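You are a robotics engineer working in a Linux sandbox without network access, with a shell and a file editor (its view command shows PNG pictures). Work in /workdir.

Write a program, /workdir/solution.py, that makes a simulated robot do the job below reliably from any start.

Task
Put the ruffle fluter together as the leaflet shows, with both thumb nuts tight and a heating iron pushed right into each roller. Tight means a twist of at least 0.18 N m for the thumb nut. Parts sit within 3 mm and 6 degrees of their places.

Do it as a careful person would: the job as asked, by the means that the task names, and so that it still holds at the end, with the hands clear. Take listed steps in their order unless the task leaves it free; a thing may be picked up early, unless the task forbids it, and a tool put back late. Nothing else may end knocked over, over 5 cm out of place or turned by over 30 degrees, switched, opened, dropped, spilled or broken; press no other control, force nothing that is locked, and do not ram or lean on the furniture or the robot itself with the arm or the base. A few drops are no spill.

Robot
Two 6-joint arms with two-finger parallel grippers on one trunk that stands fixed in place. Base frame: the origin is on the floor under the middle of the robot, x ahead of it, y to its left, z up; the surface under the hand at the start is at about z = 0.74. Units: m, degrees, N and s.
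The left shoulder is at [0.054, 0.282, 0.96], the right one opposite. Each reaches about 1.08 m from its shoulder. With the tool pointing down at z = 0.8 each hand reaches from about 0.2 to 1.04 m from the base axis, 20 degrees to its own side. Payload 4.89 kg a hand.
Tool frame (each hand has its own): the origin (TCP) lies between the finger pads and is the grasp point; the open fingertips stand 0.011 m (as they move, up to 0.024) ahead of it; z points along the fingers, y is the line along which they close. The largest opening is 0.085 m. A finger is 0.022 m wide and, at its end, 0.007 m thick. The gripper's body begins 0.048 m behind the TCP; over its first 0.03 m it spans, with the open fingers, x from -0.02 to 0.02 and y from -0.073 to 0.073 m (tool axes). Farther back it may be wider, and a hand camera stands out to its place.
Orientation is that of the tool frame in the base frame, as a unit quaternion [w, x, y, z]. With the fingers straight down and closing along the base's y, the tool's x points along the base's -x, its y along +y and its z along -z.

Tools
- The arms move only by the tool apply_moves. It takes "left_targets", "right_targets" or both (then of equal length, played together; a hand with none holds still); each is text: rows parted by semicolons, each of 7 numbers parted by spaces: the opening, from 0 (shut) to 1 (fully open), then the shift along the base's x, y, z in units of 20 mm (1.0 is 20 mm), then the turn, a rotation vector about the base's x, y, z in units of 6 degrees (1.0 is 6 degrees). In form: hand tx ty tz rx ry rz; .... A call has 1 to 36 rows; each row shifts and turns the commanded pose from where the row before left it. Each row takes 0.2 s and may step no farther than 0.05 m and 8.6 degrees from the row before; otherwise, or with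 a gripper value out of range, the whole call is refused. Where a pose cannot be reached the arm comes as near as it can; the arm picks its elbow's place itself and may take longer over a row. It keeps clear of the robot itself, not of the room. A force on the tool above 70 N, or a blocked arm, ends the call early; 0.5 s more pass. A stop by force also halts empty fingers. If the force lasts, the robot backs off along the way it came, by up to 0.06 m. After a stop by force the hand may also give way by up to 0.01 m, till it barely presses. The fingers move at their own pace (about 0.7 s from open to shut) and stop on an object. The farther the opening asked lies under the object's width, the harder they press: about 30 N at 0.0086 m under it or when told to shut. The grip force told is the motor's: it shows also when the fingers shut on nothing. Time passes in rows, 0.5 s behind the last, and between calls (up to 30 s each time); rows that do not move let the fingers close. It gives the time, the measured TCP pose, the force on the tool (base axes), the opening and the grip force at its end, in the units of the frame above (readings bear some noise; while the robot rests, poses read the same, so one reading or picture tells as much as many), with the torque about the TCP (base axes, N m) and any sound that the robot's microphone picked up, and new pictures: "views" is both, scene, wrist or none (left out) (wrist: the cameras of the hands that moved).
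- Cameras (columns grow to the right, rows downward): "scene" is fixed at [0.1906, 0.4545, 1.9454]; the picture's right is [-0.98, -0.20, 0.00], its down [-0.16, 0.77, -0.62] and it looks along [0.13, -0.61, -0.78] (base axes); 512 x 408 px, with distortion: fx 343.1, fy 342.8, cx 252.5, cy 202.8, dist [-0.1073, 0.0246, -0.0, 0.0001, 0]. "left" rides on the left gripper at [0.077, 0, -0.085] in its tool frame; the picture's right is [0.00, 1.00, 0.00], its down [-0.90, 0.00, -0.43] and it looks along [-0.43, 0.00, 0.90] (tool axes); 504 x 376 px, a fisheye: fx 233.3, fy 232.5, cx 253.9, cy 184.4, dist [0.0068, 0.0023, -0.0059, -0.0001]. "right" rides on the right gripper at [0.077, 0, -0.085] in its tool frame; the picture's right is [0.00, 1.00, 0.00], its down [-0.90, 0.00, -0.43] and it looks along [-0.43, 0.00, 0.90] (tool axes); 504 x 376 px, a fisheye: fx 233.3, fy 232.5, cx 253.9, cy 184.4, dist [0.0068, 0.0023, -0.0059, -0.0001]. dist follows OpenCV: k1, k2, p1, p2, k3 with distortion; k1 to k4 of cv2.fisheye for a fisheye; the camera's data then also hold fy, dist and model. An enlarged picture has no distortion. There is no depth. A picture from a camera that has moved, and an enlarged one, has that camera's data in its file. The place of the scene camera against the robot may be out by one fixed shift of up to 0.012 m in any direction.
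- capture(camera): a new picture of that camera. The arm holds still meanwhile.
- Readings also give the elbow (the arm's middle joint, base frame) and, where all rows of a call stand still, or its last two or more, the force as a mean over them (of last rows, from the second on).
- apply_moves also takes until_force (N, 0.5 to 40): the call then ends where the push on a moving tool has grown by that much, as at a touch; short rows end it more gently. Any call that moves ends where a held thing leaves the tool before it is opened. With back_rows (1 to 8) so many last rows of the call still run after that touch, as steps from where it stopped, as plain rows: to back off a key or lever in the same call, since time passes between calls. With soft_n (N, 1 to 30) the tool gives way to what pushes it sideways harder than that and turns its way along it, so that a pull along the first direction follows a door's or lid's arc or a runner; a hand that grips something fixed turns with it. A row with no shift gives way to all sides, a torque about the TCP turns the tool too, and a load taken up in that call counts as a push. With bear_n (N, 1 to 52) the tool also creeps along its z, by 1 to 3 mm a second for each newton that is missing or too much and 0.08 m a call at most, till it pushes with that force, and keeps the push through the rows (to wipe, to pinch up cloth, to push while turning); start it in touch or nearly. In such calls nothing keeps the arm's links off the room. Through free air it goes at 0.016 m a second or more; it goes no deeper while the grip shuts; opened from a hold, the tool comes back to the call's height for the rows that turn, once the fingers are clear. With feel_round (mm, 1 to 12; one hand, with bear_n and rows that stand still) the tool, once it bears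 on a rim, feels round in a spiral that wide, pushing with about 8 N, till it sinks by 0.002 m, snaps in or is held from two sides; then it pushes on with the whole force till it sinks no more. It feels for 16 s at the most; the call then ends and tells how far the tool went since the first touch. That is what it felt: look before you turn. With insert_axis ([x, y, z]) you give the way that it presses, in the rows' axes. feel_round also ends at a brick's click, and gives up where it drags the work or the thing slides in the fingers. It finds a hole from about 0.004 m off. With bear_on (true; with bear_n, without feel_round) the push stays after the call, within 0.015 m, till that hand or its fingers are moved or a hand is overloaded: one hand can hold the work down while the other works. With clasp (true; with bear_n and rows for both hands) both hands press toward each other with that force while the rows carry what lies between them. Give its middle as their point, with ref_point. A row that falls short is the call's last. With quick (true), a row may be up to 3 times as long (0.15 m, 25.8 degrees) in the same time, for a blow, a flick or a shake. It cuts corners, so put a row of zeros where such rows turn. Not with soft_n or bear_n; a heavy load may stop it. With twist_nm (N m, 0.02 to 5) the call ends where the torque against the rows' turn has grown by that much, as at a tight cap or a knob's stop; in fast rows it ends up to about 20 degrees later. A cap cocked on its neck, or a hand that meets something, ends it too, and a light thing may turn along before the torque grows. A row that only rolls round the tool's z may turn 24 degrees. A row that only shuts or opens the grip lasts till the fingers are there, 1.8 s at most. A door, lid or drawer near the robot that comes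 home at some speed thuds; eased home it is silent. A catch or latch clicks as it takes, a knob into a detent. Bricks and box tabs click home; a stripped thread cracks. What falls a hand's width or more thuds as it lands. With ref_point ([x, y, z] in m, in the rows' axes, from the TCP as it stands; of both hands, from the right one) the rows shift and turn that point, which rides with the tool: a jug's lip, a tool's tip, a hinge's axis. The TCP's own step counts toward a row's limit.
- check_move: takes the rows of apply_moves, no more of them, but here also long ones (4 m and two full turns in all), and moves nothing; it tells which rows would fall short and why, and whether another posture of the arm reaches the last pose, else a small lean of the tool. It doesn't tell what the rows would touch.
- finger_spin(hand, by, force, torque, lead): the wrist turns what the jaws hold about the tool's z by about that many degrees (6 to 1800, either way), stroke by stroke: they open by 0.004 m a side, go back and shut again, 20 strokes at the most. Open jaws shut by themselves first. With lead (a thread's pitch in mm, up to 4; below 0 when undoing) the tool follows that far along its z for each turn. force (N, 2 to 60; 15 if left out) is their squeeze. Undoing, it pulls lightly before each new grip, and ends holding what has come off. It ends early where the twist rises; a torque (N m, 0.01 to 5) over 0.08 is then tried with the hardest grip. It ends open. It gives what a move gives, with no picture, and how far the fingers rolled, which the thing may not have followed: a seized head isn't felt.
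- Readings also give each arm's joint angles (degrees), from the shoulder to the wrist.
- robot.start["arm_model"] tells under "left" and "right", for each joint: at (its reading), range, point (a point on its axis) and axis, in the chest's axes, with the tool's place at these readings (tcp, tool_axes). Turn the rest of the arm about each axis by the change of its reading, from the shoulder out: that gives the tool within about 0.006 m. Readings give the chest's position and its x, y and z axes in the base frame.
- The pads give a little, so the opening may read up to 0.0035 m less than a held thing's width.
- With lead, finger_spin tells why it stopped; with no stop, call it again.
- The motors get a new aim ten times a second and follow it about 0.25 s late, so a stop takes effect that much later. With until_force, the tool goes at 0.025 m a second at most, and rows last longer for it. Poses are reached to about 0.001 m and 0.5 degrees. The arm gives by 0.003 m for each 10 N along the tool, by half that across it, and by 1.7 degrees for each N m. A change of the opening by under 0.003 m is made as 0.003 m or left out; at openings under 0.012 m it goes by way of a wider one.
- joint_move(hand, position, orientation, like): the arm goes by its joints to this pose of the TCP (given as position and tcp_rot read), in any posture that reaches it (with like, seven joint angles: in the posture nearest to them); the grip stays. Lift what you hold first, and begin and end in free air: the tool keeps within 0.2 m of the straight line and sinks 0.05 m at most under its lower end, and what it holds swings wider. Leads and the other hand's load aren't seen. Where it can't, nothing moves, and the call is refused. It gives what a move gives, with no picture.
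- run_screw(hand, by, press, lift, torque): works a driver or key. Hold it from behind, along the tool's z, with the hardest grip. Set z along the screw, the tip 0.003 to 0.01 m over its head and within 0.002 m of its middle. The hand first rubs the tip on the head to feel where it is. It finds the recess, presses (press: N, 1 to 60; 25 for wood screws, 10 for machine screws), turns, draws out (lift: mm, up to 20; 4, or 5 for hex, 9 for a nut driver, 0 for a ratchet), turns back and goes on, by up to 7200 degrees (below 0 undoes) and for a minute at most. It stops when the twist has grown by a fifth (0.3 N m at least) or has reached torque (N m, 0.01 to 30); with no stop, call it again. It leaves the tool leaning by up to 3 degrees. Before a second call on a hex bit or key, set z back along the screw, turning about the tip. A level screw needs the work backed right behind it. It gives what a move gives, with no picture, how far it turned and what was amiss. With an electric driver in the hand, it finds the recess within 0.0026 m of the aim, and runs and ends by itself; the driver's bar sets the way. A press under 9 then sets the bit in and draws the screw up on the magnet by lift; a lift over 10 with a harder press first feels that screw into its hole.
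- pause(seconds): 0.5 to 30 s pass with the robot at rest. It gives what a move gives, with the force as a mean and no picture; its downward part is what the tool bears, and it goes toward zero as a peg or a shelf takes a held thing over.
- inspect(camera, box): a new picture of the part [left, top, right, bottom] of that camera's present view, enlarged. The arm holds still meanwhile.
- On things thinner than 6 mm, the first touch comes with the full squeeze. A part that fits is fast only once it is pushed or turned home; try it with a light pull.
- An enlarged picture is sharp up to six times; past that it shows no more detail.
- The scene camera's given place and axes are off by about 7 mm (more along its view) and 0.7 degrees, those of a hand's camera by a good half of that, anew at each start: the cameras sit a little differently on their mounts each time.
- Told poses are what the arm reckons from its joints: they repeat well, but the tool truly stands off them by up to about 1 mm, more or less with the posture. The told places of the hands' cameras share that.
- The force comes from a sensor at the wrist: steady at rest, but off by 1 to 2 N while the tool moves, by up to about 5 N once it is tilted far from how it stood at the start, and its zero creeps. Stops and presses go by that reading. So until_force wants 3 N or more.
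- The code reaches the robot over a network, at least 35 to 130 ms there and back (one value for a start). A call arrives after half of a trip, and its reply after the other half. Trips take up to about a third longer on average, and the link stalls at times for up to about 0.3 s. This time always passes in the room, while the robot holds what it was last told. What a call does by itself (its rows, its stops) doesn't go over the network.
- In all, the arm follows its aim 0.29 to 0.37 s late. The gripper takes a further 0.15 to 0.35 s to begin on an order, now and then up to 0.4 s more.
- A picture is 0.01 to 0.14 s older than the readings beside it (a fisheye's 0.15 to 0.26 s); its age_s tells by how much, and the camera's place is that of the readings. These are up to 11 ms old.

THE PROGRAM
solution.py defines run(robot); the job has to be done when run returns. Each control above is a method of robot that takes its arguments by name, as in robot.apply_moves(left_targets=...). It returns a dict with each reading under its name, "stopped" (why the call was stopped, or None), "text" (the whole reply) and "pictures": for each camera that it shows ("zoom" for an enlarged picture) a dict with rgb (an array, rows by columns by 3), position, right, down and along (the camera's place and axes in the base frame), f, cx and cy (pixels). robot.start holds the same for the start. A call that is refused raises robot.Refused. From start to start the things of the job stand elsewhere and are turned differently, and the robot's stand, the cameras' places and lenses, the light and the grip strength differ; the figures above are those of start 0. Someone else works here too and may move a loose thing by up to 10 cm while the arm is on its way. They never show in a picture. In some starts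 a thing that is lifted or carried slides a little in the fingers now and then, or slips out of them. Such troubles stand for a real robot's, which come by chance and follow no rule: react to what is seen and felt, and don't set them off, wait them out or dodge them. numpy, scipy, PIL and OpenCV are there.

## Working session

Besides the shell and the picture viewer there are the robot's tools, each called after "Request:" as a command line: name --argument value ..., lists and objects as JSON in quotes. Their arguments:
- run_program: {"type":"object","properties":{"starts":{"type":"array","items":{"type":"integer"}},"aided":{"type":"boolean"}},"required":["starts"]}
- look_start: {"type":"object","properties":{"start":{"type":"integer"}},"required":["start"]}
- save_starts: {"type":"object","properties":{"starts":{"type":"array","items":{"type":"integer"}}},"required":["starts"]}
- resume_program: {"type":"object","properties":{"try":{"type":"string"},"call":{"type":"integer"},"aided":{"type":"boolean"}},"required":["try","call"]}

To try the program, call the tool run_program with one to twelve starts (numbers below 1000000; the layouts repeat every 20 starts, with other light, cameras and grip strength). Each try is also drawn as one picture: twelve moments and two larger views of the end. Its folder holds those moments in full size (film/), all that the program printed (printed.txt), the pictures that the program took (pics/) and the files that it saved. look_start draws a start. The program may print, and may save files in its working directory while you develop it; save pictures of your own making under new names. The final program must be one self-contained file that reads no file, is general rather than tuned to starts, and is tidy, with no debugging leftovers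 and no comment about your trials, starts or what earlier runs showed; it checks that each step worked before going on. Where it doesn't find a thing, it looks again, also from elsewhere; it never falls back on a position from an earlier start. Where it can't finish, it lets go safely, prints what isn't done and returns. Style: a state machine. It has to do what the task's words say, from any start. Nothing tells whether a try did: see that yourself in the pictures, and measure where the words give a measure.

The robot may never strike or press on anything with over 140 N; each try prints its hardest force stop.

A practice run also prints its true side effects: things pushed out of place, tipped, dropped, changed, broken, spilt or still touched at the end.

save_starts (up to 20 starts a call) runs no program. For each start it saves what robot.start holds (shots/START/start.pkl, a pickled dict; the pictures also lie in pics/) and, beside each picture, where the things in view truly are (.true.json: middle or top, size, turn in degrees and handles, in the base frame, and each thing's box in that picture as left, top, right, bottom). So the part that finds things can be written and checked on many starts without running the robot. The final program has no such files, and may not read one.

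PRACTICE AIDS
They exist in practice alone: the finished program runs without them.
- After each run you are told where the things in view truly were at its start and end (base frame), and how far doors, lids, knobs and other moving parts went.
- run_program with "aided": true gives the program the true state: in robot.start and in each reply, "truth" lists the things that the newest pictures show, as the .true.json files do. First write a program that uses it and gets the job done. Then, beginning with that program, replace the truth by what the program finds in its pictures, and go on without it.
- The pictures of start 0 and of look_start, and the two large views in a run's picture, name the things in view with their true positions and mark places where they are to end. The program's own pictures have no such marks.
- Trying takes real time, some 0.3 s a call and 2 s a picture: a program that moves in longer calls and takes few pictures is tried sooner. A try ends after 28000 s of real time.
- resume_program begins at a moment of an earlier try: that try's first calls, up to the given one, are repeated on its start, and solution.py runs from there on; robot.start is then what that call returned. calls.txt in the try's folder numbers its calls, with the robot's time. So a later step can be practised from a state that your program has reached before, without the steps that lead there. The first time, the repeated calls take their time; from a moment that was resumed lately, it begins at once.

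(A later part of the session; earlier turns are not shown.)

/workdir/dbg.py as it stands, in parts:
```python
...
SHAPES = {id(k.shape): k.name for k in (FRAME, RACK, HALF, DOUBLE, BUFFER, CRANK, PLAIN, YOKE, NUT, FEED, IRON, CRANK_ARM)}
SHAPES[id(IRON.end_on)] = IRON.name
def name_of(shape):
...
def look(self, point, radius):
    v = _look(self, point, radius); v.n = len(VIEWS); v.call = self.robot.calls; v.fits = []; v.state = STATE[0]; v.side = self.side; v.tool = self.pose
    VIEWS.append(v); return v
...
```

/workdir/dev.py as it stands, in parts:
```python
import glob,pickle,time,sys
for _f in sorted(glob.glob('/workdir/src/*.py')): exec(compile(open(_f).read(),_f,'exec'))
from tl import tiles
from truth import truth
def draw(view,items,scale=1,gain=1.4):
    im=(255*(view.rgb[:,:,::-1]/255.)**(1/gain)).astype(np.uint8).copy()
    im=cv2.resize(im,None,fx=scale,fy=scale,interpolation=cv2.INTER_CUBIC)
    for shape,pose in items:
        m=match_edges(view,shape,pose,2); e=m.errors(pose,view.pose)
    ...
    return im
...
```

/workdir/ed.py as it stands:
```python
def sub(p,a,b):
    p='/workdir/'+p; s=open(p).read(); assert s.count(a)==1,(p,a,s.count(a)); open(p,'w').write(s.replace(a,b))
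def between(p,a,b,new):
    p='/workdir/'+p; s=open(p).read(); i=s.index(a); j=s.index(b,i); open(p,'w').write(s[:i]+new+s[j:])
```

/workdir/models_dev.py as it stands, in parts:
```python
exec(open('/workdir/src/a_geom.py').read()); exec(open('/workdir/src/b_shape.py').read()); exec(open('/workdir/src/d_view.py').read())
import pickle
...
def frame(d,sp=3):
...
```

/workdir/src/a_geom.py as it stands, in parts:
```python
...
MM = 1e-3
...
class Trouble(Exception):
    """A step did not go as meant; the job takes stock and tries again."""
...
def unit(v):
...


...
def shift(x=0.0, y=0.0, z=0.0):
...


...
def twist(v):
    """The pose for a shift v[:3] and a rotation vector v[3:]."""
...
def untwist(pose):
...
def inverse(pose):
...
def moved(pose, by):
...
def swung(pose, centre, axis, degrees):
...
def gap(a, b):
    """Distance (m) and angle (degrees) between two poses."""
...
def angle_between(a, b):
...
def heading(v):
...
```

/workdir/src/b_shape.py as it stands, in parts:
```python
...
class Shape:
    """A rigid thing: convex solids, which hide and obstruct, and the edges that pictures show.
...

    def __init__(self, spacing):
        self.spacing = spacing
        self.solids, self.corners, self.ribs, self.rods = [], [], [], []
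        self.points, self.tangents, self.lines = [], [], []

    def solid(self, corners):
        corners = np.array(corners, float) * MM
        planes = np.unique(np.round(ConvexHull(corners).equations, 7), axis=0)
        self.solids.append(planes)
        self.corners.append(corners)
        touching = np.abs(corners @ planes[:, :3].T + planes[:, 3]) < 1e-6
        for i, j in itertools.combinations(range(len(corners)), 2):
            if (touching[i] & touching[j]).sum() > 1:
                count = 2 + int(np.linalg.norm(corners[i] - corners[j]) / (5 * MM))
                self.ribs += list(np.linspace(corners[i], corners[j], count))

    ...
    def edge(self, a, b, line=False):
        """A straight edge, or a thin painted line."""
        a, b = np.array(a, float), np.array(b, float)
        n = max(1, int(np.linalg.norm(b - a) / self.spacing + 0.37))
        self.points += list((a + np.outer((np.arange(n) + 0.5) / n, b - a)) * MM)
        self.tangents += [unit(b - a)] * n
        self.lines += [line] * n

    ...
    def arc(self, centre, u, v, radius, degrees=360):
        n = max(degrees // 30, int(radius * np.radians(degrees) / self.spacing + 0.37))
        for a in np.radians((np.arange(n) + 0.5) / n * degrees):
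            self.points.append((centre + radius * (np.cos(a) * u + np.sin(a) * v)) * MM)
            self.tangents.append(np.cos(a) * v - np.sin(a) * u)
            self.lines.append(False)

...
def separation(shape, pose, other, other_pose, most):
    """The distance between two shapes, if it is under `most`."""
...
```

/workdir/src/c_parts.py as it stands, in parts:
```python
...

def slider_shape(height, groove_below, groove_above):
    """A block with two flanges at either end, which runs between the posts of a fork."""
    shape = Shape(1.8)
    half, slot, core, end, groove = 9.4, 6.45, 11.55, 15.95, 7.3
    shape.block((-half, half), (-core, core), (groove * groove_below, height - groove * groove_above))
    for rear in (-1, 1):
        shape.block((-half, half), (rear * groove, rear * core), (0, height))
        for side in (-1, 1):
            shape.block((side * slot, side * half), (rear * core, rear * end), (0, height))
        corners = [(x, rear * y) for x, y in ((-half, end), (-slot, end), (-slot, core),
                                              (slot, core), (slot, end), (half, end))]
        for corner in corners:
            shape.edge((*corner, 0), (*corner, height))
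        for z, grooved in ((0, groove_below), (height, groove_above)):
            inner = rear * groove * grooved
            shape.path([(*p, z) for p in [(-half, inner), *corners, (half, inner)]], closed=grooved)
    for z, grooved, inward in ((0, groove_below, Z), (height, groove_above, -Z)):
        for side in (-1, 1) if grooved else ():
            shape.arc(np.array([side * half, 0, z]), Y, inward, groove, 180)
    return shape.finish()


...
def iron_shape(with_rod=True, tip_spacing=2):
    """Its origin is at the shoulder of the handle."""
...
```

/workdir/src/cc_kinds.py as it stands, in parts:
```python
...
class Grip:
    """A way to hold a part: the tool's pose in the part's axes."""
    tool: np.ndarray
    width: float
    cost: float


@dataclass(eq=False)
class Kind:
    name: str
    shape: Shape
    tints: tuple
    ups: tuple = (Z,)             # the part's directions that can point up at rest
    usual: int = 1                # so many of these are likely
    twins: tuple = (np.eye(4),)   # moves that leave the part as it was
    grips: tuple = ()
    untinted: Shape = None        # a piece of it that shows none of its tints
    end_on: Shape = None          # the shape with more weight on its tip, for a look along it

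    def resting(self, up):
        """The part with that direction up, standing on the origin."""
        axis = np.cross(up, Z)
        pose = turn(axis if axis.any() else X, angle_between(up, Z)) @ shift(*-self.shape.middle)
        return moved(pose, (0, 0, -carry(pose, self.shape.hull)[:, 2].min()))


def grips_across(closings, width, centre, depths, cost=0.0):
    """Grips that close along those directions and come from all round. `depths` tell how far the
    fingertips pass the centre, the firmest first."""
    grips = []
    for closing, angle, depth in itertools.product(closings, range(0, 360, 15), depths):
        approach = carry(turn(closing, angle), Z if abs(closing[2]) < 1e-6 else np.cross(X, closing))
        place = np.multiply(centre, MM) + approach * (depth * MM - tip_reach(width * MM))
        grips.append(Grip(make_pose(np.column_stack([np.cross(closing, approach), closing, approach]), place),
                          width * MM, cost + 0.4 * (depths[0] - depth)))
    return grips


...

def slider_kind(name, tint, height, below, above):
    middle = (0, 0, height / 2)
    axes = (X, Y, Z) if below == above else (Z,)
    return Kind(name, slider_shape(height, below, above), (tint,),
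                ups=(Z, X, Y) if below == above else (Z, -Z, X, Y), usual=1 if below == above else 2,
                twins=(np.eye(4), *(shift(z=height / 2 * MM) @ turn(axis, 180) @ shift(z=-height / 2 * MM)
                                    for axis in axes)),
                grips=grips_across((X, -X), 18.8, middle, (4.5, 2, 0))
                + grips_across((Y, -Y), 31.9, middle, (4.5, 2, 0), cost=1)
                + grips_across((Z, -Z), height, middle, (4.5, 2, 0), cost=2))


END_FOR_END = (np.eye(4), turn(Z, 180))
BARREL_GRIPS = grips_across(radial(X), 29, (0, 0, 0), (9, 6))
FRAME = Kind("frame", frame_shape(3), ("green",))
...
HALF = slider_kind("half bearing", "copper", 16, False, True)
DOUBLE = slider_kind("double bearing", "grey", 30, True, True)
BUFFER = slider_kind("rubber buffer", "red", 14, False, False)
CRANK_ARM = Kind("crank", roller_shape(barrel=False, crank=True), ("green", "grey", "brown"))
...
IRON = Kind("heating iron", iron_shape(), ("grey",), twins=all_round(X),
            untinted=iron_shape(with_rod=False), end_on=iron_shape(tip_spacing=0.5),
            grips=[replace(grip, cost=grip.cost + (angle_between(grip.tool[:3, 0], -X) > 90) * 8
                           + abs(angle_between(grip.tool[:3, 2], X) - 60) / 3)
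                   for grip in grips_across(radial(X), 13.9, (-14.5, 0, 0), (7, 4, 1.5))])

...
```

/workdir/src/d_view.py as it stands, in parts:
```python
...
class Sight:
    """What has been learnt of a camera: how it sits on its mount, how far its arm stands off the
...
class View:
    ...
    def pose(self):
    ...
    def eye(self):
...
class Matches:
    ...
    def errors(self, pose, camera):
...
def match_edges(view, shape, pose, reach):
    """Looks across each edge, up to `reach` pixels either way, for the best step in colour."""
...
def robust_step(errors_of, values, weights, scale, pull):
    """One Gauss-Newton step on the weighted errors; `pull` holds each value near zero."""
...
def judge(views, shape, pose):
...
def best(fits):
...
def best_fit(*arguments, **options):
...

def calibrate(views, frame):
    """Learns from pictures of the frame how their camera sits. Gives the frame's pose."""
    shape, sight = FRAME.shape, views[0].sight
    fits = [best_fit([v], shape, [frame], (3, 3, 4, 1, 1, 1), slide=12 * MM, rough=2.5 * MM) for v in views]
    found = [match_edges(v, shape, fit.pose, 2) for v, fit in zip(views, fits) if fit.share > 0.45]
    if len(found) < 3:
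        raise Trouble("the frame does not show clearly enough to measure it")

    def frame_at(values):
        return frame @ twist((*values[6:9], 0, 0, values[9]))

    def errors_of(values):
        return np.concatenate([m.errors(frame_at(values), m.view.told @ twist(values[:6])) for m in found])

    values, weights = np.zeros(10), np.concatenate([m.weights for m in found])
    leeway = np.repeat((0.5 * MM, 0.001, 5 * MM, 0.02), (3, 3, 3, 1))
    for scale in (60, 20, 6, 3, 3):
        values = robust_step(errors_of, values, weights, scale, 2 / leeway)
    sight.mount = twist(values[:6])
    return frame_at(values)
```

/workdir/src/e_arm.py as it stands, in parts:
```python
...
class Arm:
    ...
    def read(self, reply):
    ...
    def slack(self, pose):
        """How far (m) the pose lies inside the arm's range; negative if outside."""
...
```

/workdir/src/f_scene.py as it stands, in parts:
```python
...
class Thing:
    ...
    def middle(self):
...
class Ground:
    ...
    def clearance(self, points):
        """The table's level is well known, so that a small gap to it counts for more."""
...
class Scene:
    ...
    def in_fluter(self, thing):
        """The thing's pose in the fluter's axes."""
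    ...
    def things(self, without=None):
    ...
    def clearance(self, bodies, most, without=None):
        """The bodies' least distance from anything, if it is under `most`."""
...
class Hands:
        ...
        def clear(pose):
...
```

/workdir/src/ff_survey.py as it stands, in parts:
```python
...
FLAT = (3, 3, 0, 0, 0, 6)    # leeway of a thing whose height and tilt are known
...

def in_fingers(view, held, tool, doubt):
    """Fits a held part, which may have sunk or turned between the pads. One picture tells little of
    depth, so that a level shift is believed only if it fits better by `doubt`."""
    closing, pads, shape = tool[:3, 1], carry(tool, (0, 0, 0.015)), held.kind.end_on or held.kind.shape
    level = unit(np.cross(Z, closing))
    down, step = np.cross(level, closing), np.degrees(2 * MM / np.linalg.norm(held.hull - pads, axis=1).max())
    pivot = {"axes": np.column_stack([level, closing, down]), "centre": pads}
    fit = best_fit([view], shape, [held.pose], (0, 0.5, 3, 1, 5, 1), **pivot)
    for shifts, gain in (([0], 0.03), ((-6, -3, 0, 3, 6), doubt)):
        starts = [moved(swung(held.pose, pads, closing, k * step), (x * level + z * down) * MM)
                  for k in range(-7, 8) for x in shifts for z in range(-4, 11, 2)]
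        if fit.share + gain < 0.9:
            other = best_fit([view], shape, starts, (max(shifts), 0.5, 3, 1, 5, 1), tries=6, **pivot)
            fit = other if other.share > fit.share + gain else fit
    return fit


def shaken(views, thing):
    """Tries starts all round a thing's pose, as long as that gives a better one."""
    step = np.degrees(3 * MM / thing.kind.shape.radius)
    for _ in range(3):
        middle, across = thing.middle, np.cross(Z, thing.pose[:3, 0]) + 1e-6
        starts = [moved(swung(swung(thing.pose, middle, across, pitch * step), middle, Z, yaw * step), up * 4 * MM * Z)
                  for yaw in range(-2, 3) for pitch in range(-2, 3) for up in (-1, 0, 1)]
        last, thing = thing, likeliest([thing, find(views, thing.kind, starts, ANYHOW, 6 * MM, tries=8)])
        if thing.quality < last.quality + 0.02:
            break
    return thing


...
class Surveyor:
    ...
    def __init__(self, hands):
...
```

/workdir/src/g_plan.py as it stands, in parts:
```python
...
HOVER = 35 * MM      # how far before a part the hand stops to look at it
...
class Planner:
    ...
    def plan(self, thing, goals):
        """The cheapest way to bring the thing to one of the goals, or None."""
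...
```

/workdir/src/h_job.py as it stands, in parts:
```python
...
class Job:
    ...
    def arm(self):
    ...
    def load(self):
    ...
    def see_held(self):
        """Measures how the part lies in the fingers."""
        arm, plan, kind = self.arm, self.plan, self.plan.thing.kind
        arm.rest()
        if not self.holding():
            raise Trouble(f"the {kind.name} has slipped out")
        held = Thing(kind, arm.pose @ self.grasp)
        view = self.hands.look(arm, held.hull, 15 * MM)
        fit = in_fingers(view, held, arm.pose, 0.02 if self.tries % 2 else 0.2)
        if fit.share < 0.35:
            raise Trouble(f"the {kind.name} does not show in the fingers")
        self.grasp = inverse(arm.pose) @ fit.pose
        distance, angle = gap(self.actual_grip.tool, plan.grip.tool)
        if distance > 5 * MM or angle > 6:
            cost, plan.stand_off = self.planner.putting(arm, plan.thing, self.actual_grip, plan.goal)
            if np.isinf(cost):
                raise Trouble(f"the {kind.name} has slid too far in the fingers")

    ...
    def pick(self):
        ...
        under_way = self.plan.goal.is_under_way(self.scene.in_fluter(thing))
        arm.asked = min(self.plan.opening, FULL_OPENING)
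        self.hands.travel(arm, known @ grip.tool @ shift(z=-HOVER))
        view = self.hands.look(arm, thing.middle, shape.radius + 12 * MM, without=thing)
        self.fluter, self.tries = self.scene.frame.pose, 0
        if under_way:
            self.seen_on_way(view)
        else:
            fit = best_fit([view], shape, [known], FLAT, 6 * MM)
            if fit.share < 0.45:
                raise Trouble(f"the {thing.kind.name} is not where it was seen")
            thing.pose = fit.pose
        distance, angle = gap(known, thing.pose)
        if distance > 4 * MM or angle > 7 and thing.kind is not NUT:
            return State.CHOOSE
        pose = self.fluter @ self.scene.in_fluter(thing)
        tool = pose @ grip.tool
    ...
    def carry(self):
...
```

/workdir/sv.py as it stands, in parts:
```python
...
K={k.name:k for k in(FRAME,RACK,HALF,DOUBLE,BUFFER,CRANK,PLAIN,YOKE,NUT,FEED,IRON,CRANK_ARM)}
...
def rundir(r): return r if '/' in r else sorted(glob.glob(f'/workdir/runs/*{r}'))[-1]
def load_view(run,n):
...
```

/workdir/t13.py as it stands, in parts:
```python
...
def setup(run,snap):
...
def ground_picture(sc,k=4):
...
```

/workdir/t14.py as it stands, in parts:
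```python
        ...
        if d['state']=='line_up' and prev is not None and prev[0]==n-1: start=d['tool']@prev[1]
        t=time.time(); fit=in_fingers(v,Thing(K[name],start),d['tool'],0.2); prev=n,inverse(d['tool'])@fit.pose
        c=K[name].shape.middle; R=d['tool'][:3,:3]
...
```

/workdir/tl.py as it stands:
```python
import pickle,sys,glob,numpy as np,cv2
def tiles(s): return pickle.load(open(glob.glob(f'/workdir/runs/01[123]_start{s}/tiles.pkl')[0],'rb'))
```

View /workdir/v/a.png

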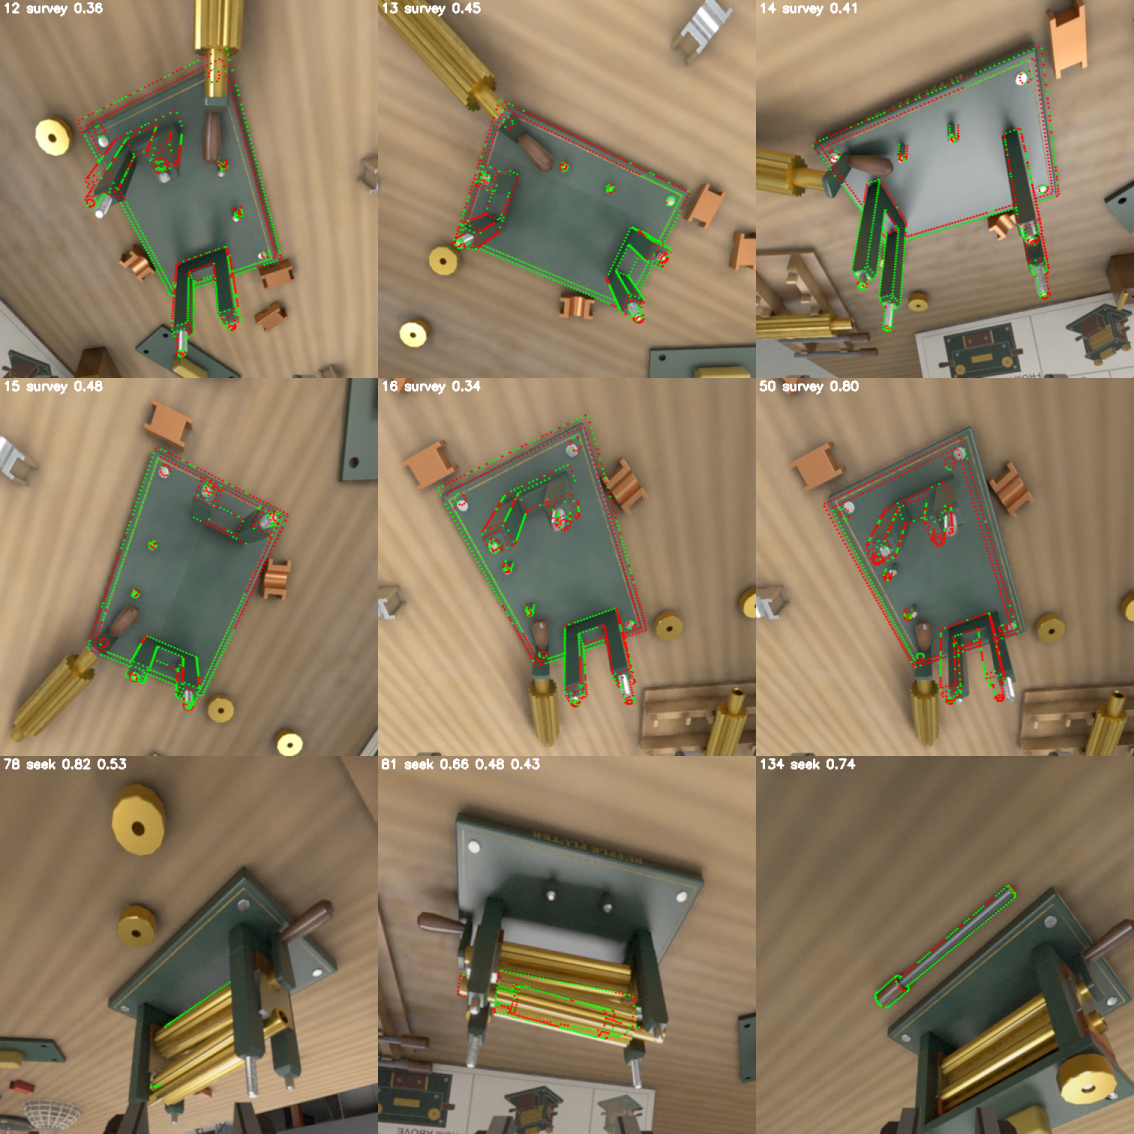

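```bash
cd /workdir; ls runs/023_start113/snap | sort -n | tail -12 | tr '\n' ' '; cat > t18.py <<'E'
from t13 import *
def why(run,snap,kind,idx=0):
    sc,h,pl=setup(run,snap)
    t=[t for t in sc.loose if t.kind is kind][idx]; print(run,kind.name,'in F',np.round(carry(inverse(sc.frame.pose),t.middle)/MM,1),'yaw',round(heading(sc.in_fluter(t)[:3,0])))
    rows=[]
    for g in kind.grips:
        tool=t.pose@g.tool; tilt=angle_between(-Z,tool[:3,2])
        if tilt<62:
            for a in h.arms:
                way=[tool@shift(z=-b) for b in(0,HOVER/2,HOVER)]+[moved(tool,u*Z) for u in(.02,.045,.09)]
                sl=min(a.slack(p) for p in way)
                bodies=[b for p in way[:3] for b in a.bodies(p,g.width+7*MM)]+[b for p in way[3:] for b in a.bodies(p,g.width)]
                gr=min(sc.ground.clearance(carry(p,s.ribs)) for s,p in bodies)
                oth=min((min(separation(s,p,*o.body,0.02) for s,p in bodies),o.kind.name) for o in sc.things(t))
                rows.append((round(min(sl/2,gr,oth[0])/MM,1),a.side,round(tilt),round(heading(tool[:3,2])),round(g.width/MM),'slack',round(sl/MM),'ground',round(gr/MM,1),oth[1],round(oth[0]/MM,1)))
    for r in sorted(rows,reverse=True)[:6]: print('  ',*r)
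    return sc
if __name__=='__main__':
    a=why('023_start117',506,HALF); b=why('023_start113',int(sys.argv[1]),IRON)
    cv2.imwrite('v/a.png',np.hstack([ground_picture(a,3)[:,100:650],ground_picture(b,3)[:,100:650]]))
E
python3 t18.py $(ls runs/023_start113/snap | sort -n | tail -1 | cut -d. -f1)
```

```text
563.pkl 595.pkl 621.pkl 654.pkl 682.pkl 731.pkl 803.pkl 875.pkl 925.pkl 1000.pkl 1073.pkl 1117.pkl 023_start117 half bearing in F [-38.9  61.4   8. ] yaw -70
   1.1 left 30 -160 32 slack 13 ground 9.3 frame 1.1
   1.1 left 30 -160 32 slack 13 ground 9.3 frame 1.1
   -0.7 left 30 -160 32 slack 14 ground 5.8 frame -0.7
   -0.7 left 30 -160 32 slack 14 ground 5.8 frame -0.7
   -0.7 left 15 -160 32 slack 72 ground 13.3 frame -0.7
   -0.7 left 15 -160 32 slack 46 ground 13.3 frame -0.7
023_start113 heating iron in F [ 4.1 66.8  4.5] yaw -4
   -1.6 left 29 -94 14 slack 73 ground 1.0 yoke -1.6
   -1.6 left 29 -94 14 slack 73 ground 1.0 yoke -1.6
   -1.9 left 44 -94 14 slack 43 ground -1.9 frame -0.1
   -1.9 left 44 -94 14 slack 43 ground -1.9 frame -0.1
   -3.4 left 29 -94 14 slack 73 ground -3.4 yoke -1.6
   -3.4 left 29 -94 14 slack 73 ground -3.4 yoke -1.6
```

View /workdir/v/a.png

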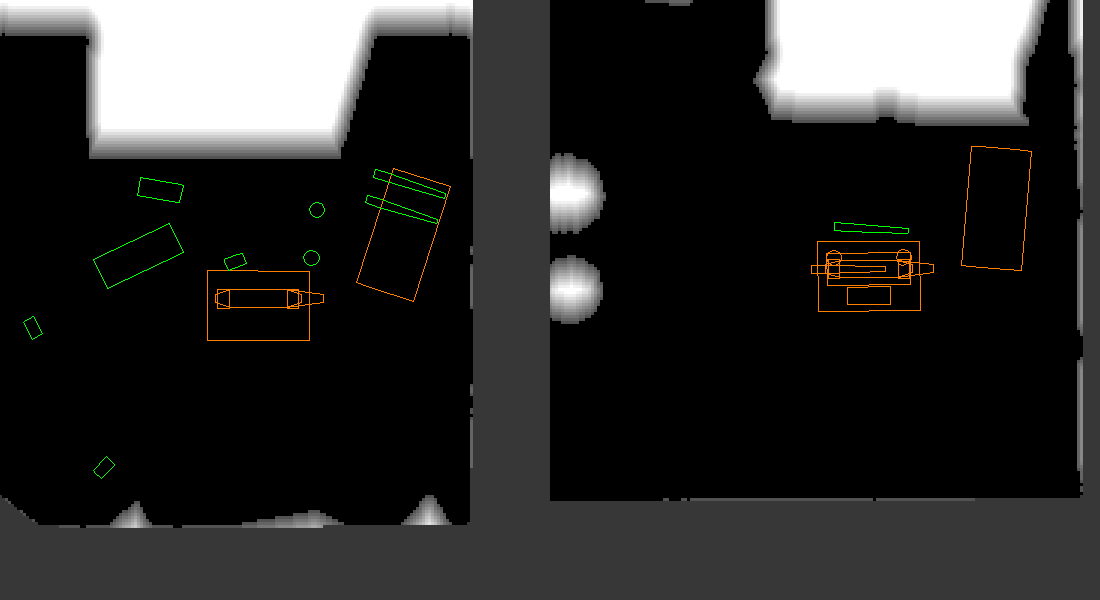

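```bash
cd /workdir
cat > t19.py <<'E'
from sv import *
for run,ns in (('023_start117',range(0,12)),('023_start117',range(12,17)),('023_start117',range(34,56))):
  for n in ns:
    d=load_view(run,n).d
    for f in d['fits']:
        if f[0]=='frame' and f[2]>.3: print(n,round(f[2],2),np.round(f[1][:3,3]/MM,1),round(heading(f[1][:3,0]),1),'start',np.round(f[3][:3,3]/MM,1),round(heading(f[3][:3,0]),1))
E
python3 t19.py; grep -h "mount\|    frame" runs/02[23]*/log.txt | awk '!s[$0]++' | cut -c1-75 | paste - - - | sed 's/mount//g; s/, / /g; s/  */ /g; s/up.*//' | head -20
```

```text
4 0.85 [703.9  23.1 740.2] -90.5 start [688.2  34.1 740. ] 0.0
10 0.48 [698.6  27.1 739.8] -91.1 start [683.7  69.6 740. ] 0.0
12 0.36 [703.9  27.5 739.8] -90.0 start [703.9  23.1 740. ] -90.5
13 0.45 [703.6  25.8 730.5] -90.2 start [703.9  23.1 740. ] -90.5
14 0.41 [704.4  23.3 733. ] -90.6 start [703.9  23.1 740. ] -90.5
15 0.48 [695.3  26.6 729.7] -90.3 start [703.9  23.1 740. ] -90.5
16 0.34 [693.9  30.  736.9] -90.9 start [703.9  23.1 740. ] -90.5
38 0.31 [697.4  18.2 740. ] -89.2 start [682.4  -2.2 740. ] 0.0
39 0.35 [744.1 -35.1 740. ] 164.0 start [634.  -40.5 740. ] 0.0
44 0.41 [697.7  28.  739.8] -89.8 start [682.8  42.4 740. ] 0.0
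45 0.34 [686.1  35.9 740. ] -84.1 start [632.3  74.5 740. ] 0.0
46 0.47 [705.3  34.8 736.1] -89.8 start [697.7  28.  740. ] -89.8
47 0.55 [704.5  27.4 730.6] -90.0 start [697.7  28.  740. ] -89.8
48 0.41 [694.2  21.3 739.7] -89.9 start [697.7  28.  740. ] -89.8
49 0.45 [694.1  27.4 731.7] -89.8 start [697.7  28.  740. ] -89.8
50 0.8 [691.   26.3 728.4] -89.8 start [697.7  28.  740. ] -89.8
51 0.87 [706.8  32.4 740.5] -90.4 start [697.7  28.  740. ] -89.8
52 0.85 [706.9  27.6 740.3] -90.5 start [697.7  28.  740. ] -89.8
53 0.84 [703.4  23.9 740.6] -90.4 start [697.7  28.  740. ] -89.8
54 0.84 [698.4  23.2 740.4] -90.5 start [697.7  28.  740. ] -89.8
55 0.84 [694.8  26.7 740.6] -90.5 start [697.7  28.  740. ] -89.8
 right [1.0 1.1 2.3 -0.2 0.1 0.1] [0.5 0.2 0.7]	 left [0.3 -2.6 9.3 0.2 0.2 0.0] [-0.5 -0.2 -0.7]	 frame [0.6378 -0.0705 0.805] yaw -90.0 
 right [-1.5 2.2 -4.2 0.0 -0.1 -0.0] [-0.1 0.4 0.6]	 left [-1.5 1.5 6.1 0.0 -0.2 -0.1] [0.1 -0.4 -0.6]	 frame [0.5881 -0.0697 0.8046] yaw -89.8 
 right [0.8 0.4 -6.0 0.1 -0.1 -0.1] [0.3 -0.6 1.5]	 left [2.3 0.1 -1.1 0.1 0.3 0.3] [-0.3 0.6 -1.5]	 frame [0.6376 -0.12 0.8047] yaw -89.9 
 right [1.9 -1.2 4.1 -0.1 0.0 0.1] [0.2 -0.3 1.2]	 left [4.2 -1.4 -4.2 -0.1 0.5 0.1] [-0.2 0.3 -1.2]	 frame [0.6881 0.0307 0.8053] yaw -90.0 
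 right [0.3 0.6 -7.6 -0.1 -0.0 0.1] [-0.2 0.3 1.1]	 left [0.7 0.3 -2.2 -0.1 0.1 0.1] [0.2 -0.3 -1.1]	 frame [0.6888 0.03 0.8051] yaw -89.8 
 right [-1.8 0.4 3.0 -0.1 -0.3 -0.1] [0.1 -0.3 1.0]	 left [-0.2 4.0 3.9 -0.5 -0.2 -0.1] [-0.1 0.3 -1.0]	 frame [0.7379 -0.0192 0.8048] yaw -89.9 
 right [-0.8 -1.5 -1.8 -0.0 0.2 0.0] [-0.4 0.2 0.1]	 left [-0.3 4.7 3.8 -0.1 0.2 0.3] [0.4 -0.2 -0.1]	 frame [0.588 -0.0697 0.8045] yaw -90.1 
 right [1.6 1.0 -3.5 -0.2 -0.1 -0.1] [-0.2 0.4 0.7]	 left [1.4 1.4 -5.4 0.3 0.1 0.0] [0.2 -0.4 -0.7]	 frame [0.7392 0.0304 0.805] yaw -90.1 
 right [1.9 1.2 -2.0 0.5 -0.1 -0.1] [0.2 0.2 0.5]	 left [0.4 0.0 -1.7 0.1 0.0 -0.0] [-0.2 -0.2 -0.5]	 frame [0.738 -0.1205 0.8048] yaw -90.0 
 right [0.6 2.4 -3.0 -0.1 0.3 0.3] [-0.2 0.4 0.6]	 left [2.0 0.9 -4.9 0.3 0.1 0.2] [0.2 -0.4 -0.6]	 frame [0.7372 -0.0708 0.8048] yaw -89.7 
 right [-2.6 -0.9 0.7 0.0 0.1 0.4] [0.2 -0.5 0.3]	 left [1.0 -0.3 -5.7 -0.1 -0.0 0.0] [-0.2 0.5 -0.3]	 frame [0.6871 -0.1204 0.8048] yaw -89.8 
 right [6.3 -0.4 0.1 -0.0 0.1 -0.1] [-0.9 0.5 -1.9]	 left [4.3 -0.9 -9.3 -0.0 0.2 0.1] [0.9 -0.5 1.9]	 frame [0.6878 0.0302 0.8031] yaw -90.1 
 right [-3.5 0.5 1.8 -0.1 -0.4 -0.1] [0.1 -0.3 0.5]	 left [-0.7 0.3 -3.6 0.1 0.0 0.1] [-0.1 0.3 -0.5]	 frame [0.5871 0.0804 0.805] yaw -89.9 
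 right [-1.4 3.7 -3.8 -0.1 -0.2 -0.2] [-0.7 0.2 0.4]	 left [-0.3 4.5 -8.0 -0.0 0.1 0.1] [0.7 -0.2 -0.4]	 frame [0.639 -0.0697 0.8046] yaw -89.8 
```

```bash
cd /workdir; python3 - <<'E'
from ed import *
between('src/d_view.py','def calibrate(','ZZZ','') if False else None
s=open('src/d_view.py').read(); i=s.index('def calibrate(')
s=s[:i]+'''def calibrate(views, frame):
    """Learns from pictures of the frame how their camera sits. Gives the frame's pose."""
    shape, sight = FRAME.shape, views[0].sight
    fits = [best_fit([view], shape, [moved(frame, depth * MM * view.pose[:3, 2]) for depth in range(-20, 21, 5)],
                     (3, 3, 4, 1, 1, 1), slide=20 * MM, rough=2.5 * MM) for view in views]
    found = [match_edges(view, shape, fit.pose, 2) for view, fit in zip(views, fits) if fit.share > 0.6]
    if len(found) < 4:
        raise Trouble("the frame does not show clearly enough to measure it")

    def frame_at(values):
        return frame @ twist((*values[6:9], 0, 0, values[9]))

    def errors_of(values):
        return np.concatenate([m.errors(frame_at(values), m.view.told @ twist(values[:6])) for m in found])

    values, weights = np.zeros(10), np.concatenate([m.weights for m in found])
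    leeway = np.array([LAT * MM, LAT * MM, DEP * MM, *[ROT] * 3, *[5 * MM] * 3, 0.02])
    for scale in (60, 20, 6, 3, 3):
        values = robust_step(errors_of, values, weights, scale, 2 / leeway)
    sight.mount = twist(values[:6])
    return frame_at(values)
'''
open('src/d_view.py','w').write(s)
E
head -20 dev.py
cat > t20.py <<'E'
from sv import *
import dev,solution as S
def sets(run):
    out=[];cur=[]
    for f in sorted(glob.glob(f'{rundir(run)}/views/*.pkl'))[:60]:
        n=int(f[-7:-4]); d=pickle.load(open(f,'rb'))
        fr=[x for x in d['fits'] if x[0]=='frame']
        if d['state']=='survey' and len(fr)==1 and abs(heading(fr[0][3][:3,0])+90)<5 and abs(fr[0][3][2,3]-.74)<1e-6 and n>11:
            cur.append((n,fr[0][3]))
            if len(cur)==5: out.append(cur);cur=[]
    return out
E
grep -n "import\|exec" dev.py
```

```text
import glob,pickle,time,sys
for _f in sorted(glob.glob('/workdir/src/*.py')): exec(compile(open(_f).read(),_f,'exec'))
from tl import tiles
from truth import truth
def draw(view,items,scale=1,gain=1.4):
    im=(255*(view.rgb[:,:,::-1]/255.)**(1/gain)).astype(np.uint8).copy()
    im=cv2.resize(im,None,fx=scale,fy=scale,interpolation=cv2.INTER_CUBIC)
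    for shape,pose in items:
        m=match_edges(view,shape,pose,2); e=m.errors(pose,view.pose)
        for p,ok in zip(view.project(carry(pose,m.points)),(np.abs(e)<1.2)&(m.weights>0.3)):
            cv2.circle(im,tuple(np.round(((p+.5)*scale-.5)*16).astype(int)),12,(0,255,0) if ok else (0,0,255),-1,cv2.LINE_AA,4)
    return im
def grid(ims,cols):
    h=max(i.shape[0] for i in ims); w=max(i.shape[1] for i in ims)
    ims=[cv2.copyMakeBorder(i,0,h-i.shape[0],0,w-i.shape[1],cv2.BORDER_CONSTANT) for i in ims]
    while len(ims)%cols: ims.append(np.zeros_like(ims[0]))
    return np.vstack([np.hstack(ims[i:i+cols]) for i in range(0,len(ims),cols)])
1:import glob,pickle,time,sys
2:for _f in sorted(glob.glob('/workdir/src/*.py')): exec(compile(open(_f).read(),_f,'exec'))
3:from tl import tiles
4:from truth import truth
```

```bash
cd /workdir; sed -i 's/^import dev,solution as S/import dev/' t20.py; cat >> t20.py <<'E'
_bf=dev.best_fit; cache={}
def bf(views,*a,**k):
    key=id(views[0])
    if key not in cache: cache[key]=_bf(views,*a,**k)
    return cache[key]
dev.best_fit=bf
priors=((.5,.5,.001),(.5,1.2,.001),(1,2,.002),(3,6,.006))
E=[]
for run in ['023_start117','022_start25','022_start23','022_start29','022_start32','023_start108','023_start119','023_start111']:
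    for cur in sets(run)[-2:]:
        vs=[load_view(run,n) for n,_ in cur]; sight=Sight(); cache.clear()
        for v in vs: v.sight=sight
        row=[];e=[]; t=time.time()
        for dev.LAT,dev.DEP,dev.ROT in priors:
            sight.mount=np.eye(4); p=dev.calibrate(vs,cur[0][1])
            err=p[:3,3]/MM-np.r_[np.round(p[0,3]/.05)*50,np.round((p[1,3]+.02)/.05)*50-20,740]; e.append(err)
            row.append(f"{np.round(err,1)} {np.round(untwist(sight.mount)[2]/MM,1)} {judge(vs,FRAME.shape,p).share:.2f}")
        E.append(e); print(run[4:],vs[0].d['side'][0],[round(f.share,2) for f in cache.values()],' | '.join(row[::3]),round(time.time()-t))
print(np.round(np.sqrt((np.array(E)**2).mean(0)),2)); print(np.round(np.mean(E,0),2))
E
python3 t20.py
```

```text
start117 l [0.82, 0.78, 0.78, 0.77, 0.8] [-0.6  0.9 -0.5] -13.0 0.78 | [-0.5  0.9 -0. ] -14.0 0.79 4
start117 r [0.87, 0.86, 0.84, 0.84, 0.84] [ 0.7 -0.3  0.3] 0.1 0.84 | [ 0.7 -0.3  0.2] 0.1 0.85 3
start25 l [0.85, 0.85, 0.85, 0.84, 0.85] [-0.   0.8  0.3] 6.1 0.85 | [-0.   0.8  0.2] 6.5 0.85 3
start25 r [0.83, 0.81, 0.75, 0.79, 0.8] [ 0.2 -0.  -0.8] -4.2 0.79 | [ 0.2 -0.1 -0.5] -4.5 0.79 3
start23 l [0.88, 0.86, 0.88, 0.85, 0.86] [ 0.4 -0.2  1.2] 9.3 0.87 | [ 0.4 -0.2  0.9] 9.8 0.87 4
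start23 r [0.87, 0.89, 0.85, 0.84, 0.86] [-0.7 -0.7 -0.5] 2.3 0.86 | [-0.7 -0.7 -0.6] 2.4 0.86 3
start29 l [0.87, 0.87, 0.88, 0.88, 0.87] [0.3 0.4 1.7] -4.2 0.86 | [0.3 0.5 1.8] -4.5 0.86 4
start29 r [0.83, 0.86, 0.83, 0.82, 0.83] [-0.1  1.  -0.7] 4.1 0.83 | [-0.1  1.  -0.9] 4.3 0.83 3
start32 l [0.86, 0.84, 0.86, 0.84, 0.87] [0.6 0.4 1.3] -2.2 0.85 | [0.6 0.3 1.4] -2.3 0.85 3
start32 r [0.84, 0.87, 0.82, 0.85, 0.86] [ 1.  -0.2 -0.8] -7.8 0.84 | [ 1.  -0.2 -0.6] -8.3 0.84 3
start108 l [0.85, 0.86, 0.85, 0.83, 0.86] [1.  0.7 0.9] -5.4 0.84 | [1.  0.7 1.1] -5.6 0.84 3
start108 r [0.89, 0.89, 0.84, 0.88, 0.87] [ 1.4 -0.  -0.5] -3.5 0.86 | [ 1.4 -0.  -0.3] -3.8 0.87 3
start119 l [0.88, 0.87, 0.87, 0.87, 0.85] [0.4 0.5 0.2] -8.0 0.86 | [0.4 0.4 0.6] -8.5 0.87 4
start119 r [0.86, 0.86, 0.83, 0.82, 0.82] [ 1.7  0.2 -0.6] -3.9 0.82 | [ 1.8  0.2 -0.4] -4.2 0.82 3
start111 l [0.81, 0.81, 0.82, 0.83, 0.85] [ 0.2 -0.2  0.5] -1.7 0.82 | [ 0.2 -0.2  0.6] -1.8 0.83 4
start111 r [0.84, 0.83, 0.78, 0.81, 0.82] [-0.2 -0.7 -0.5] -2.0 0.80 | [-0.2 -0.7 -0.3] -1.9 0.81 3
[[0.77 0.54 0.8 ]
 [0.77 0.54 0.79]
 [0.77 0.54 0.79]
 [0.78 0.54 0.79]]
[[0.4  0.14 0.09]
 [0.4  0.15 0.16]
 [0.4  0.14 0.19]
 [0.41 0.14 0.2 ]]
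```

```bash
cd /workdir; cat ed.py; python3 - <<'E'
from ed import *
sub('src/d_view.py','np.array([LAT * MM, LAT * MM, DEP * MM, *[ROT] * 3, *[5 * MM] * 3, 0.02])','np.repeat((MM, 0.002, 5 * MM, 0.02), (3, 3, 3, 1))')
# squash
sub('src/b_shape.py','''    def __init__(self, spacing):
        self.spacing = spacing
''','''    def __init__(self, spacing, stretch=1.0):
        self.spacing, self.scale = spacing, stretch * MM
''')
sub('src/b_shape.py','corners = np.array(corners, float) * MM','corners = np.array(corners, float) * self.scale')
sub('src/b_shape.py','(np.arange(n) + 0.5) / n, b - a)) * MM)','(np.arange(n) + 0.5) / n, b - a)) * self.scale)')
sub('src/b_shape.py','np.sin(a) * v)) * MM)','np.sin(a) * v)) * self.scale)')
sub('src/c_parts.py','def slider_shape(height, groove_below, groove_above):','def slider_shape(height, groove_below, groove_above, stretch=1.0):')
sub('src/c_parts.py','shape = Shape(1.8)','shape = Shape(1.8, stretch)')
sub('src/cc_kinds.py','''    width: float
    cost: float

''','''    width: float
    cost: float = 0.0
    shape: Shape = None    # the part as it shows in this grip, if that differs from its own shape

''')
sub('src/cc_kinds.py','''    end_on: Shape = None          # the shape with more weight on its tip, for a look along it
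''','')
sub('src/cc_kinds.py','def grips_across(closings, width, centre, depths, cost=0.0):','def grips_across(closings, width, centre, depths, cost=0.0, shape=None):')
sub('src/cc_kinds.py','cost + 0.4 * (depths[0] - depth)))','cost + 0.4 * (depths[0] - depth), shape))')
between('src/cc_kinds.py','def slider_kind(','END_FOR_END =','''def flips(middle, axes=(X, Y, Z)):
    """No move, and half turns about those axes through the middle."""
    return [np.eye(4), *(swung(np.eye(4), middle, axis, 180) for axis in axes)]


def slider_kind(name, tint, height, below, above, give=0.0):
    """`give` tells by how much (mm) the fingers squash it."""
    shape, alike = slider_shape(height, below, above), below == above
    grips = [grip for axis, width, cost in ((X, 18.8, 0), (Y, 31.9, 1), (Z, height, 2))
             for grip in grips_across((axis, -axis), width, (0, 0, height / 2), (4.5, 2, 0), cost,
                                      slider_shape(height, below, above, 1 - axis * give / width))]
    return Kind(name, shape, (tint,), ups=(Z, X, Y) if alike else (Z, -Z, X, Y), usual=1 if alike else 2,
                twins=flips(shape.middle, (X, Y, Z) if alike else (Z,)), grips=grips)


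''')
sub('src/cc_kinds.py','"red", 14, False, False)','"red", 14, False, False, give=0.85)')
sub('src/cc_kinds.py','''            untinted=iron_shape(with_rod=False), end_on=iron_shape(tip_spacing=0.5),
''','''            untinted=iron_shape(with_rod=False),
''')
sub('src/cc_kinds.py','(-14.5, 0, 0), (7, 4, 1.5))])','(-14.5, 0, 0), (7, 4, 1.5), shape=iron_shape(tip_spacing=0.5))])')
between('src/ff_survey.py','def in_fingers(','def shaken(','''def in_fingers(view, shape, pose, tool, doubt):
    """Fits a held part, which may have sunk or turned between the pads. One picture tells little of
    depth, so that a level shift is believed only if it fits better by `doubt`."""
    closing, pads = tool[:3, 1], carry(tool, (0, 0, 0.015))
    level = unit(np.cross(Z, closing))
    down, step = np.cross(level, closing), np.degrees(2 * MM / np.linalg.norm(carry(pose, shape.hull) - pads, axis=1).max())
    pivot = {"axes": np.column_stack([level, closing, down]), "centre": pads}
    fit = best_fit([view], shape, [pose], (0, 0.5, 3, 1, 5, 1), **pivot)
    for shifts, gain in (([0], 0.03), ((-6, -3, 0, 3, 6), doubt)):
        starts = [moved(swung(pose, pads, closing, k * step), (x * level + z * down) * MM)
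                  for k in range(-7, 8) for x in shifts for z in range(-4, 11, 2)]
        if fit.share + gain < 0.9:
            other = best_fit([view], shape, starts, (max(shifts), 0.5, 3, 1, 5, 1), tries=6, **pivot)
            fit = other if other.share > fit.share + gain else fit
    return fit


def either_way(views, thing, leeway):
    """Fits a thing anew where it lies, or turned over if that fits clearly better."""
    shape = thing.kind.shape
    same, *turned = (best_fit(views, shape, [thing.pose @ flip], leeway, 8 * MM) for flip in flips(shape.middle))
    return best([same, *(fit for fit in turned if fit.share > same.share + 0.08)])


''')
sub('src/h_job.py','''        held = Thing(kind, arm.pose @ self.grasp)
        view = self.hands.look(arm, held.hull, 15 * MM)
        fit = in_fingers(view, held, arm.pose, 0.02 if self.tries % 2 else 0.2)
''','''        held = Thing(kind, arm.pose @ self.grasp)
        view = self.hands.look(arm, held.hull, 15 * MM)
        fit = in_fingers(view, plan.grip.shape or kind.shape, held.pose, arm.pose, 0.02 if self.tries % 2 else 0.2)
''')
sub('src/h_job.py','fit = best_fit([view], shape, [known], FLAT, 6 * MM)','fit = either_way([view], thing, FLAT)')
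sub('dbg.py','SHAPES[id(IRON.end_on)] = IRON.name','SHAPES.update({id(g.shape): k.name for k in (IRON, HALF, DOUBLE, BUFFER) for g in k.grips})')
sub('t14.py',"fit=in_fingers(v,Thing(K[name],start),d['tool'],0.2)","g=min(K[name].grips,key=lambda g:gap(g.tool,inverse(start)@d['tool'])[1]); fit=in_fingers(v,g.shape or K[name].shape,start,d['tool'],0.2)")
E
python3 t14.py buffer 023_start108 023_start105 022_start27 022_start23 | cut -c1-110
```

```text
def sub(p,a,b):
    p='/workdir/'+p; s=open(p).read(); assert s.count(a)==1,(p,a,s.count(a)); open(p,'w').write(s.replace(a,b))
def between(p,a,b,new):
    p='/workdir/'+p; s=open(p).read(); i=s.index(a); j=s.index(b,i); open(p,'w').write(s[:i]+new+s[j:])
start108 136 carry rubber buffer 0.93 was 0.68 [-0.1 -0.4  0. ] [ 0.  -0.7  0.1] 0.3
start108 137 line_up rubber buffer 0.85 was 0.55 [ 0.2  1.  -1.1] [-0.2  1.4  0.1] 1.3
start108 153 carry rubber buffer 0.84 was 0.67 [-0.1 -0.1 -0.2] [-0.  -0.2 -0.1] 0.9
start108 154 line_up rubber buffer 0.88 was 0.68 [-0.1  0.7 -0.3] [0.  0.1 0.1] 0.3
start108 156 line_up rubber buffer 0.92 was 0.69 [0.1 0.4 0.2] [0.  0.1 0.1] 0.3
start108 158 line_up rubber buffer 0.73 was 0.84 [ 0.  -0.3  0.1] [ 0.1 -0.1  0.2] 1.0
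start108 160 line_up rubber buffer 0.84 was 0.79 [6.5 0.2 0.7] [-0.1 26.8  0.1] 0.9
start108 166 carry rubber buffer 0.86 was 0.65 [-0.  -0.8 -0.2] [ 0.3 -0.2 -0.1] 0.7
start108 167 line_up rubber buffer 0.73 was 0.54 [ 0.1  1.5 -1.1] [-0.1  0.6  0.1] 0.8
start108 169 line_up rubber buffer 0.75 was 0.66 [ 0.2 -0.1 -0.3] [0.4 1.2 0.4] 1.0
start108 173 line_up rubber buffer 0.94 was 0.71 [0.6 0.5 0.9] [-0.2 -0.8 -0. ] 0.9
start108 175 line_up rubber buffer 0.81 was 0.77 [ 0.2 -0.1 -0.6] [ 0.   1.1 -0.5] 0.9
start108 177 line_up rubber buffer 0.81 was 0.75 [ 0.1 -0.3 -0.3] [ 0.1  0.8 -0.5] 0.9
start108 183 carry rubber buffer 0.98 was 0.7 [-0.2 -0.8  0.8] [ 0.4 -1.  -0.4] 0.2
start108 184 line_up rubber buffer 0.91 was 0.33 [ 0.2  1.6 -1.1] [-0.3  1.   0.3] 0.2
start108 186 line_up rubber buffer 0.97 was 0.64 [-0.1 -0.1  1. ] [ 0.5 -0.8  0.3] 0.2
start108 190 line_up rubber buffer 0.84 was 0.83 [0.5 0.6 1.5] [-0.2 -1.3 -0.2] 0.9
start108 192 line_up rubber buffer 0.75 was 0.8 [ 0.1 -0.2 -0.3] [0.3 0.8 0.5] 0.9
start108 194 line_up rubber buffer 0.75 was 0.81 [ 0.1  0.4 -0.5] [0.4 1.  0.9] 0.9
start108 200 carry rubber buffer 0.9 was 0.67 [-0.1 -0.8 -0. ] [-0.  -0.6 -0.2] 0.2
start108 201 line_up rubber buffer 0.91 was 0.68 [ 0.1  1.4 -0.3] [-0.5  0.7  0.1] 0.2
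start108 203 line_up rubber buffer 0.9 was 0.7 [0.  0.1 0. ] [-0.   0.1  0.4] 0.2
start108 207 line_up rubber buffer 0.9 was 0.8 [ 2.4  0.7 -0.8] [ 0.1 -0.1 -0.1] 2.7
start108 209 line_up rubber buffer 0.76 was 0.78 [ 0.9  0.  -0.2] [0.1 1.  0.4] 0.8
start108 211 line_up rubber buffer 0.71 was 0.78 [ 0.1  0.  -0.4] [-0.2  0.4  0.6] 0.9
start108 217 carry rubber buffer 0.95 was 0.75 [-0.1 -0.8  1.1] [ 0.1 -0.9 -0. ] 0.2
start108 218 line_up rubber buffer 0.9 was 0.7 [ 0.1  1.4 -0.8] [-0.5  0.4  0.1] 0.2
start108 220 line_up rubber buffer 0.97 was 0.66 [ 0.1  0.2 -0.2] [ 0.   0.4 -0.1] 0.2
start108 224 line_up rubber buffer 0.78 was 0.78 [0.5 0.3 2. ] [-0.  -1.7 -0.8] 0.9
start108 226 line_up rubber buffer 0.81 was 0.8 [ 0.   0.3 -0.2] [-0.   0.1 -0.4] 0.9
start108 228 line_up rubber buffer 0.8 was 0.74 [ 0.2 -0.3 -0.4] [0.7 0.1 0.5] 0.9
start105 105 carry rubber buffer 0.9 was 0.72 [-0.1 -0.5 -0. ] [ 0.2 -0.5  0.4] 0.2
start105 106 line_up rubber buffer 0.87 was 0.62 [ 0.2  0.9 -1.1] [-0.1  1.1  0.1] 0.9
start105 114 carry rubber buffer 0.93 was 0.73 [-0.1  0.5 -0.2] [ 0.1 -0.4 -0. ] 0.2
start105 115 line_up rubber buffer 0.87 was 0.81 [ 0.4 -0.7 -0.3] [ 0.2  0.9 -0.1] 0.9
start27 89 carry rubber buffer 0.9 was 0.79 [-0.1  0.6  0.8] [ 0.1 -0.4 -0.2] 0.2
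start27 90 line_up rubber buffer 0.94 was 0.79 [ 0.1 -0.1  0.2] [ 0.1  0.9 -0. ] 0.2
start27 93 carry rubber buffer 0.87 was 0.37 [ 1.   0.1 -7.5] [-0.9 25.7 -0.3] 2.8
start27 94 line_up rubber buffer 0.86 was 0.8 [-0.3  0.1 -0.6] [-0.   0.4  0.1] 0.7
start27 97 carry rubber buffer 0.89 was 0.85 [ 0.  -0.6  0.1] [-0.   0.2  0.1] 0.2
start27 102 carry rubber buffer 0.92 was 0.78 [-0.   0.3 -0. ] [-0.  -0.1 -0.2] 0.2
start27 103 line_up rubber buffer 0.78 was 0.82 [-0.4 -0.1  3. ] [ 0.1 -1.2 -0.4] 0.8
start27 108 carry rubber buffer 0.74 was 0.83 [ 0.2  0.4 -1.3] [-0.   2.7 -0.4] 0.9
start27 109 line_up rubber buffer 0.77 was 0.83 [-0.1 -0.1  0.8] [-0.  -1.9  0.7] 0.8
start23 132 carry rubber buffer 0.98 was 0.87 [ 0.  -0.6  0.3] [-0.3  0.  -0.1] 0.2
start23 133 line_up rubber buffer 0.93 was 0.86 [ 0.7 -0.  -0.1] [-0.4  0.2  0.1] 0.7
start23 136 carry rubber buffer 0.95 was 0.82 [-0.1  0.7  0.3] [-0.1 -0.9 -0.1] 0.2
start23 137 line_up rubber buffer 0.95 was 0.86 [ 0.1 -1.  -0.4] [0.1 1.  0.2] 0.2
start23 140 carry rubber buffer 0.9 was 0.92 [-0.2  0.   0.4] [-0.3 -1.  -0.2] 0.2
start23 141 line_up rubber buffer 0.91 was 0.84 [ 0.4 -0.6 -1.7] [0.1 1.7 0.3] 0.2
```

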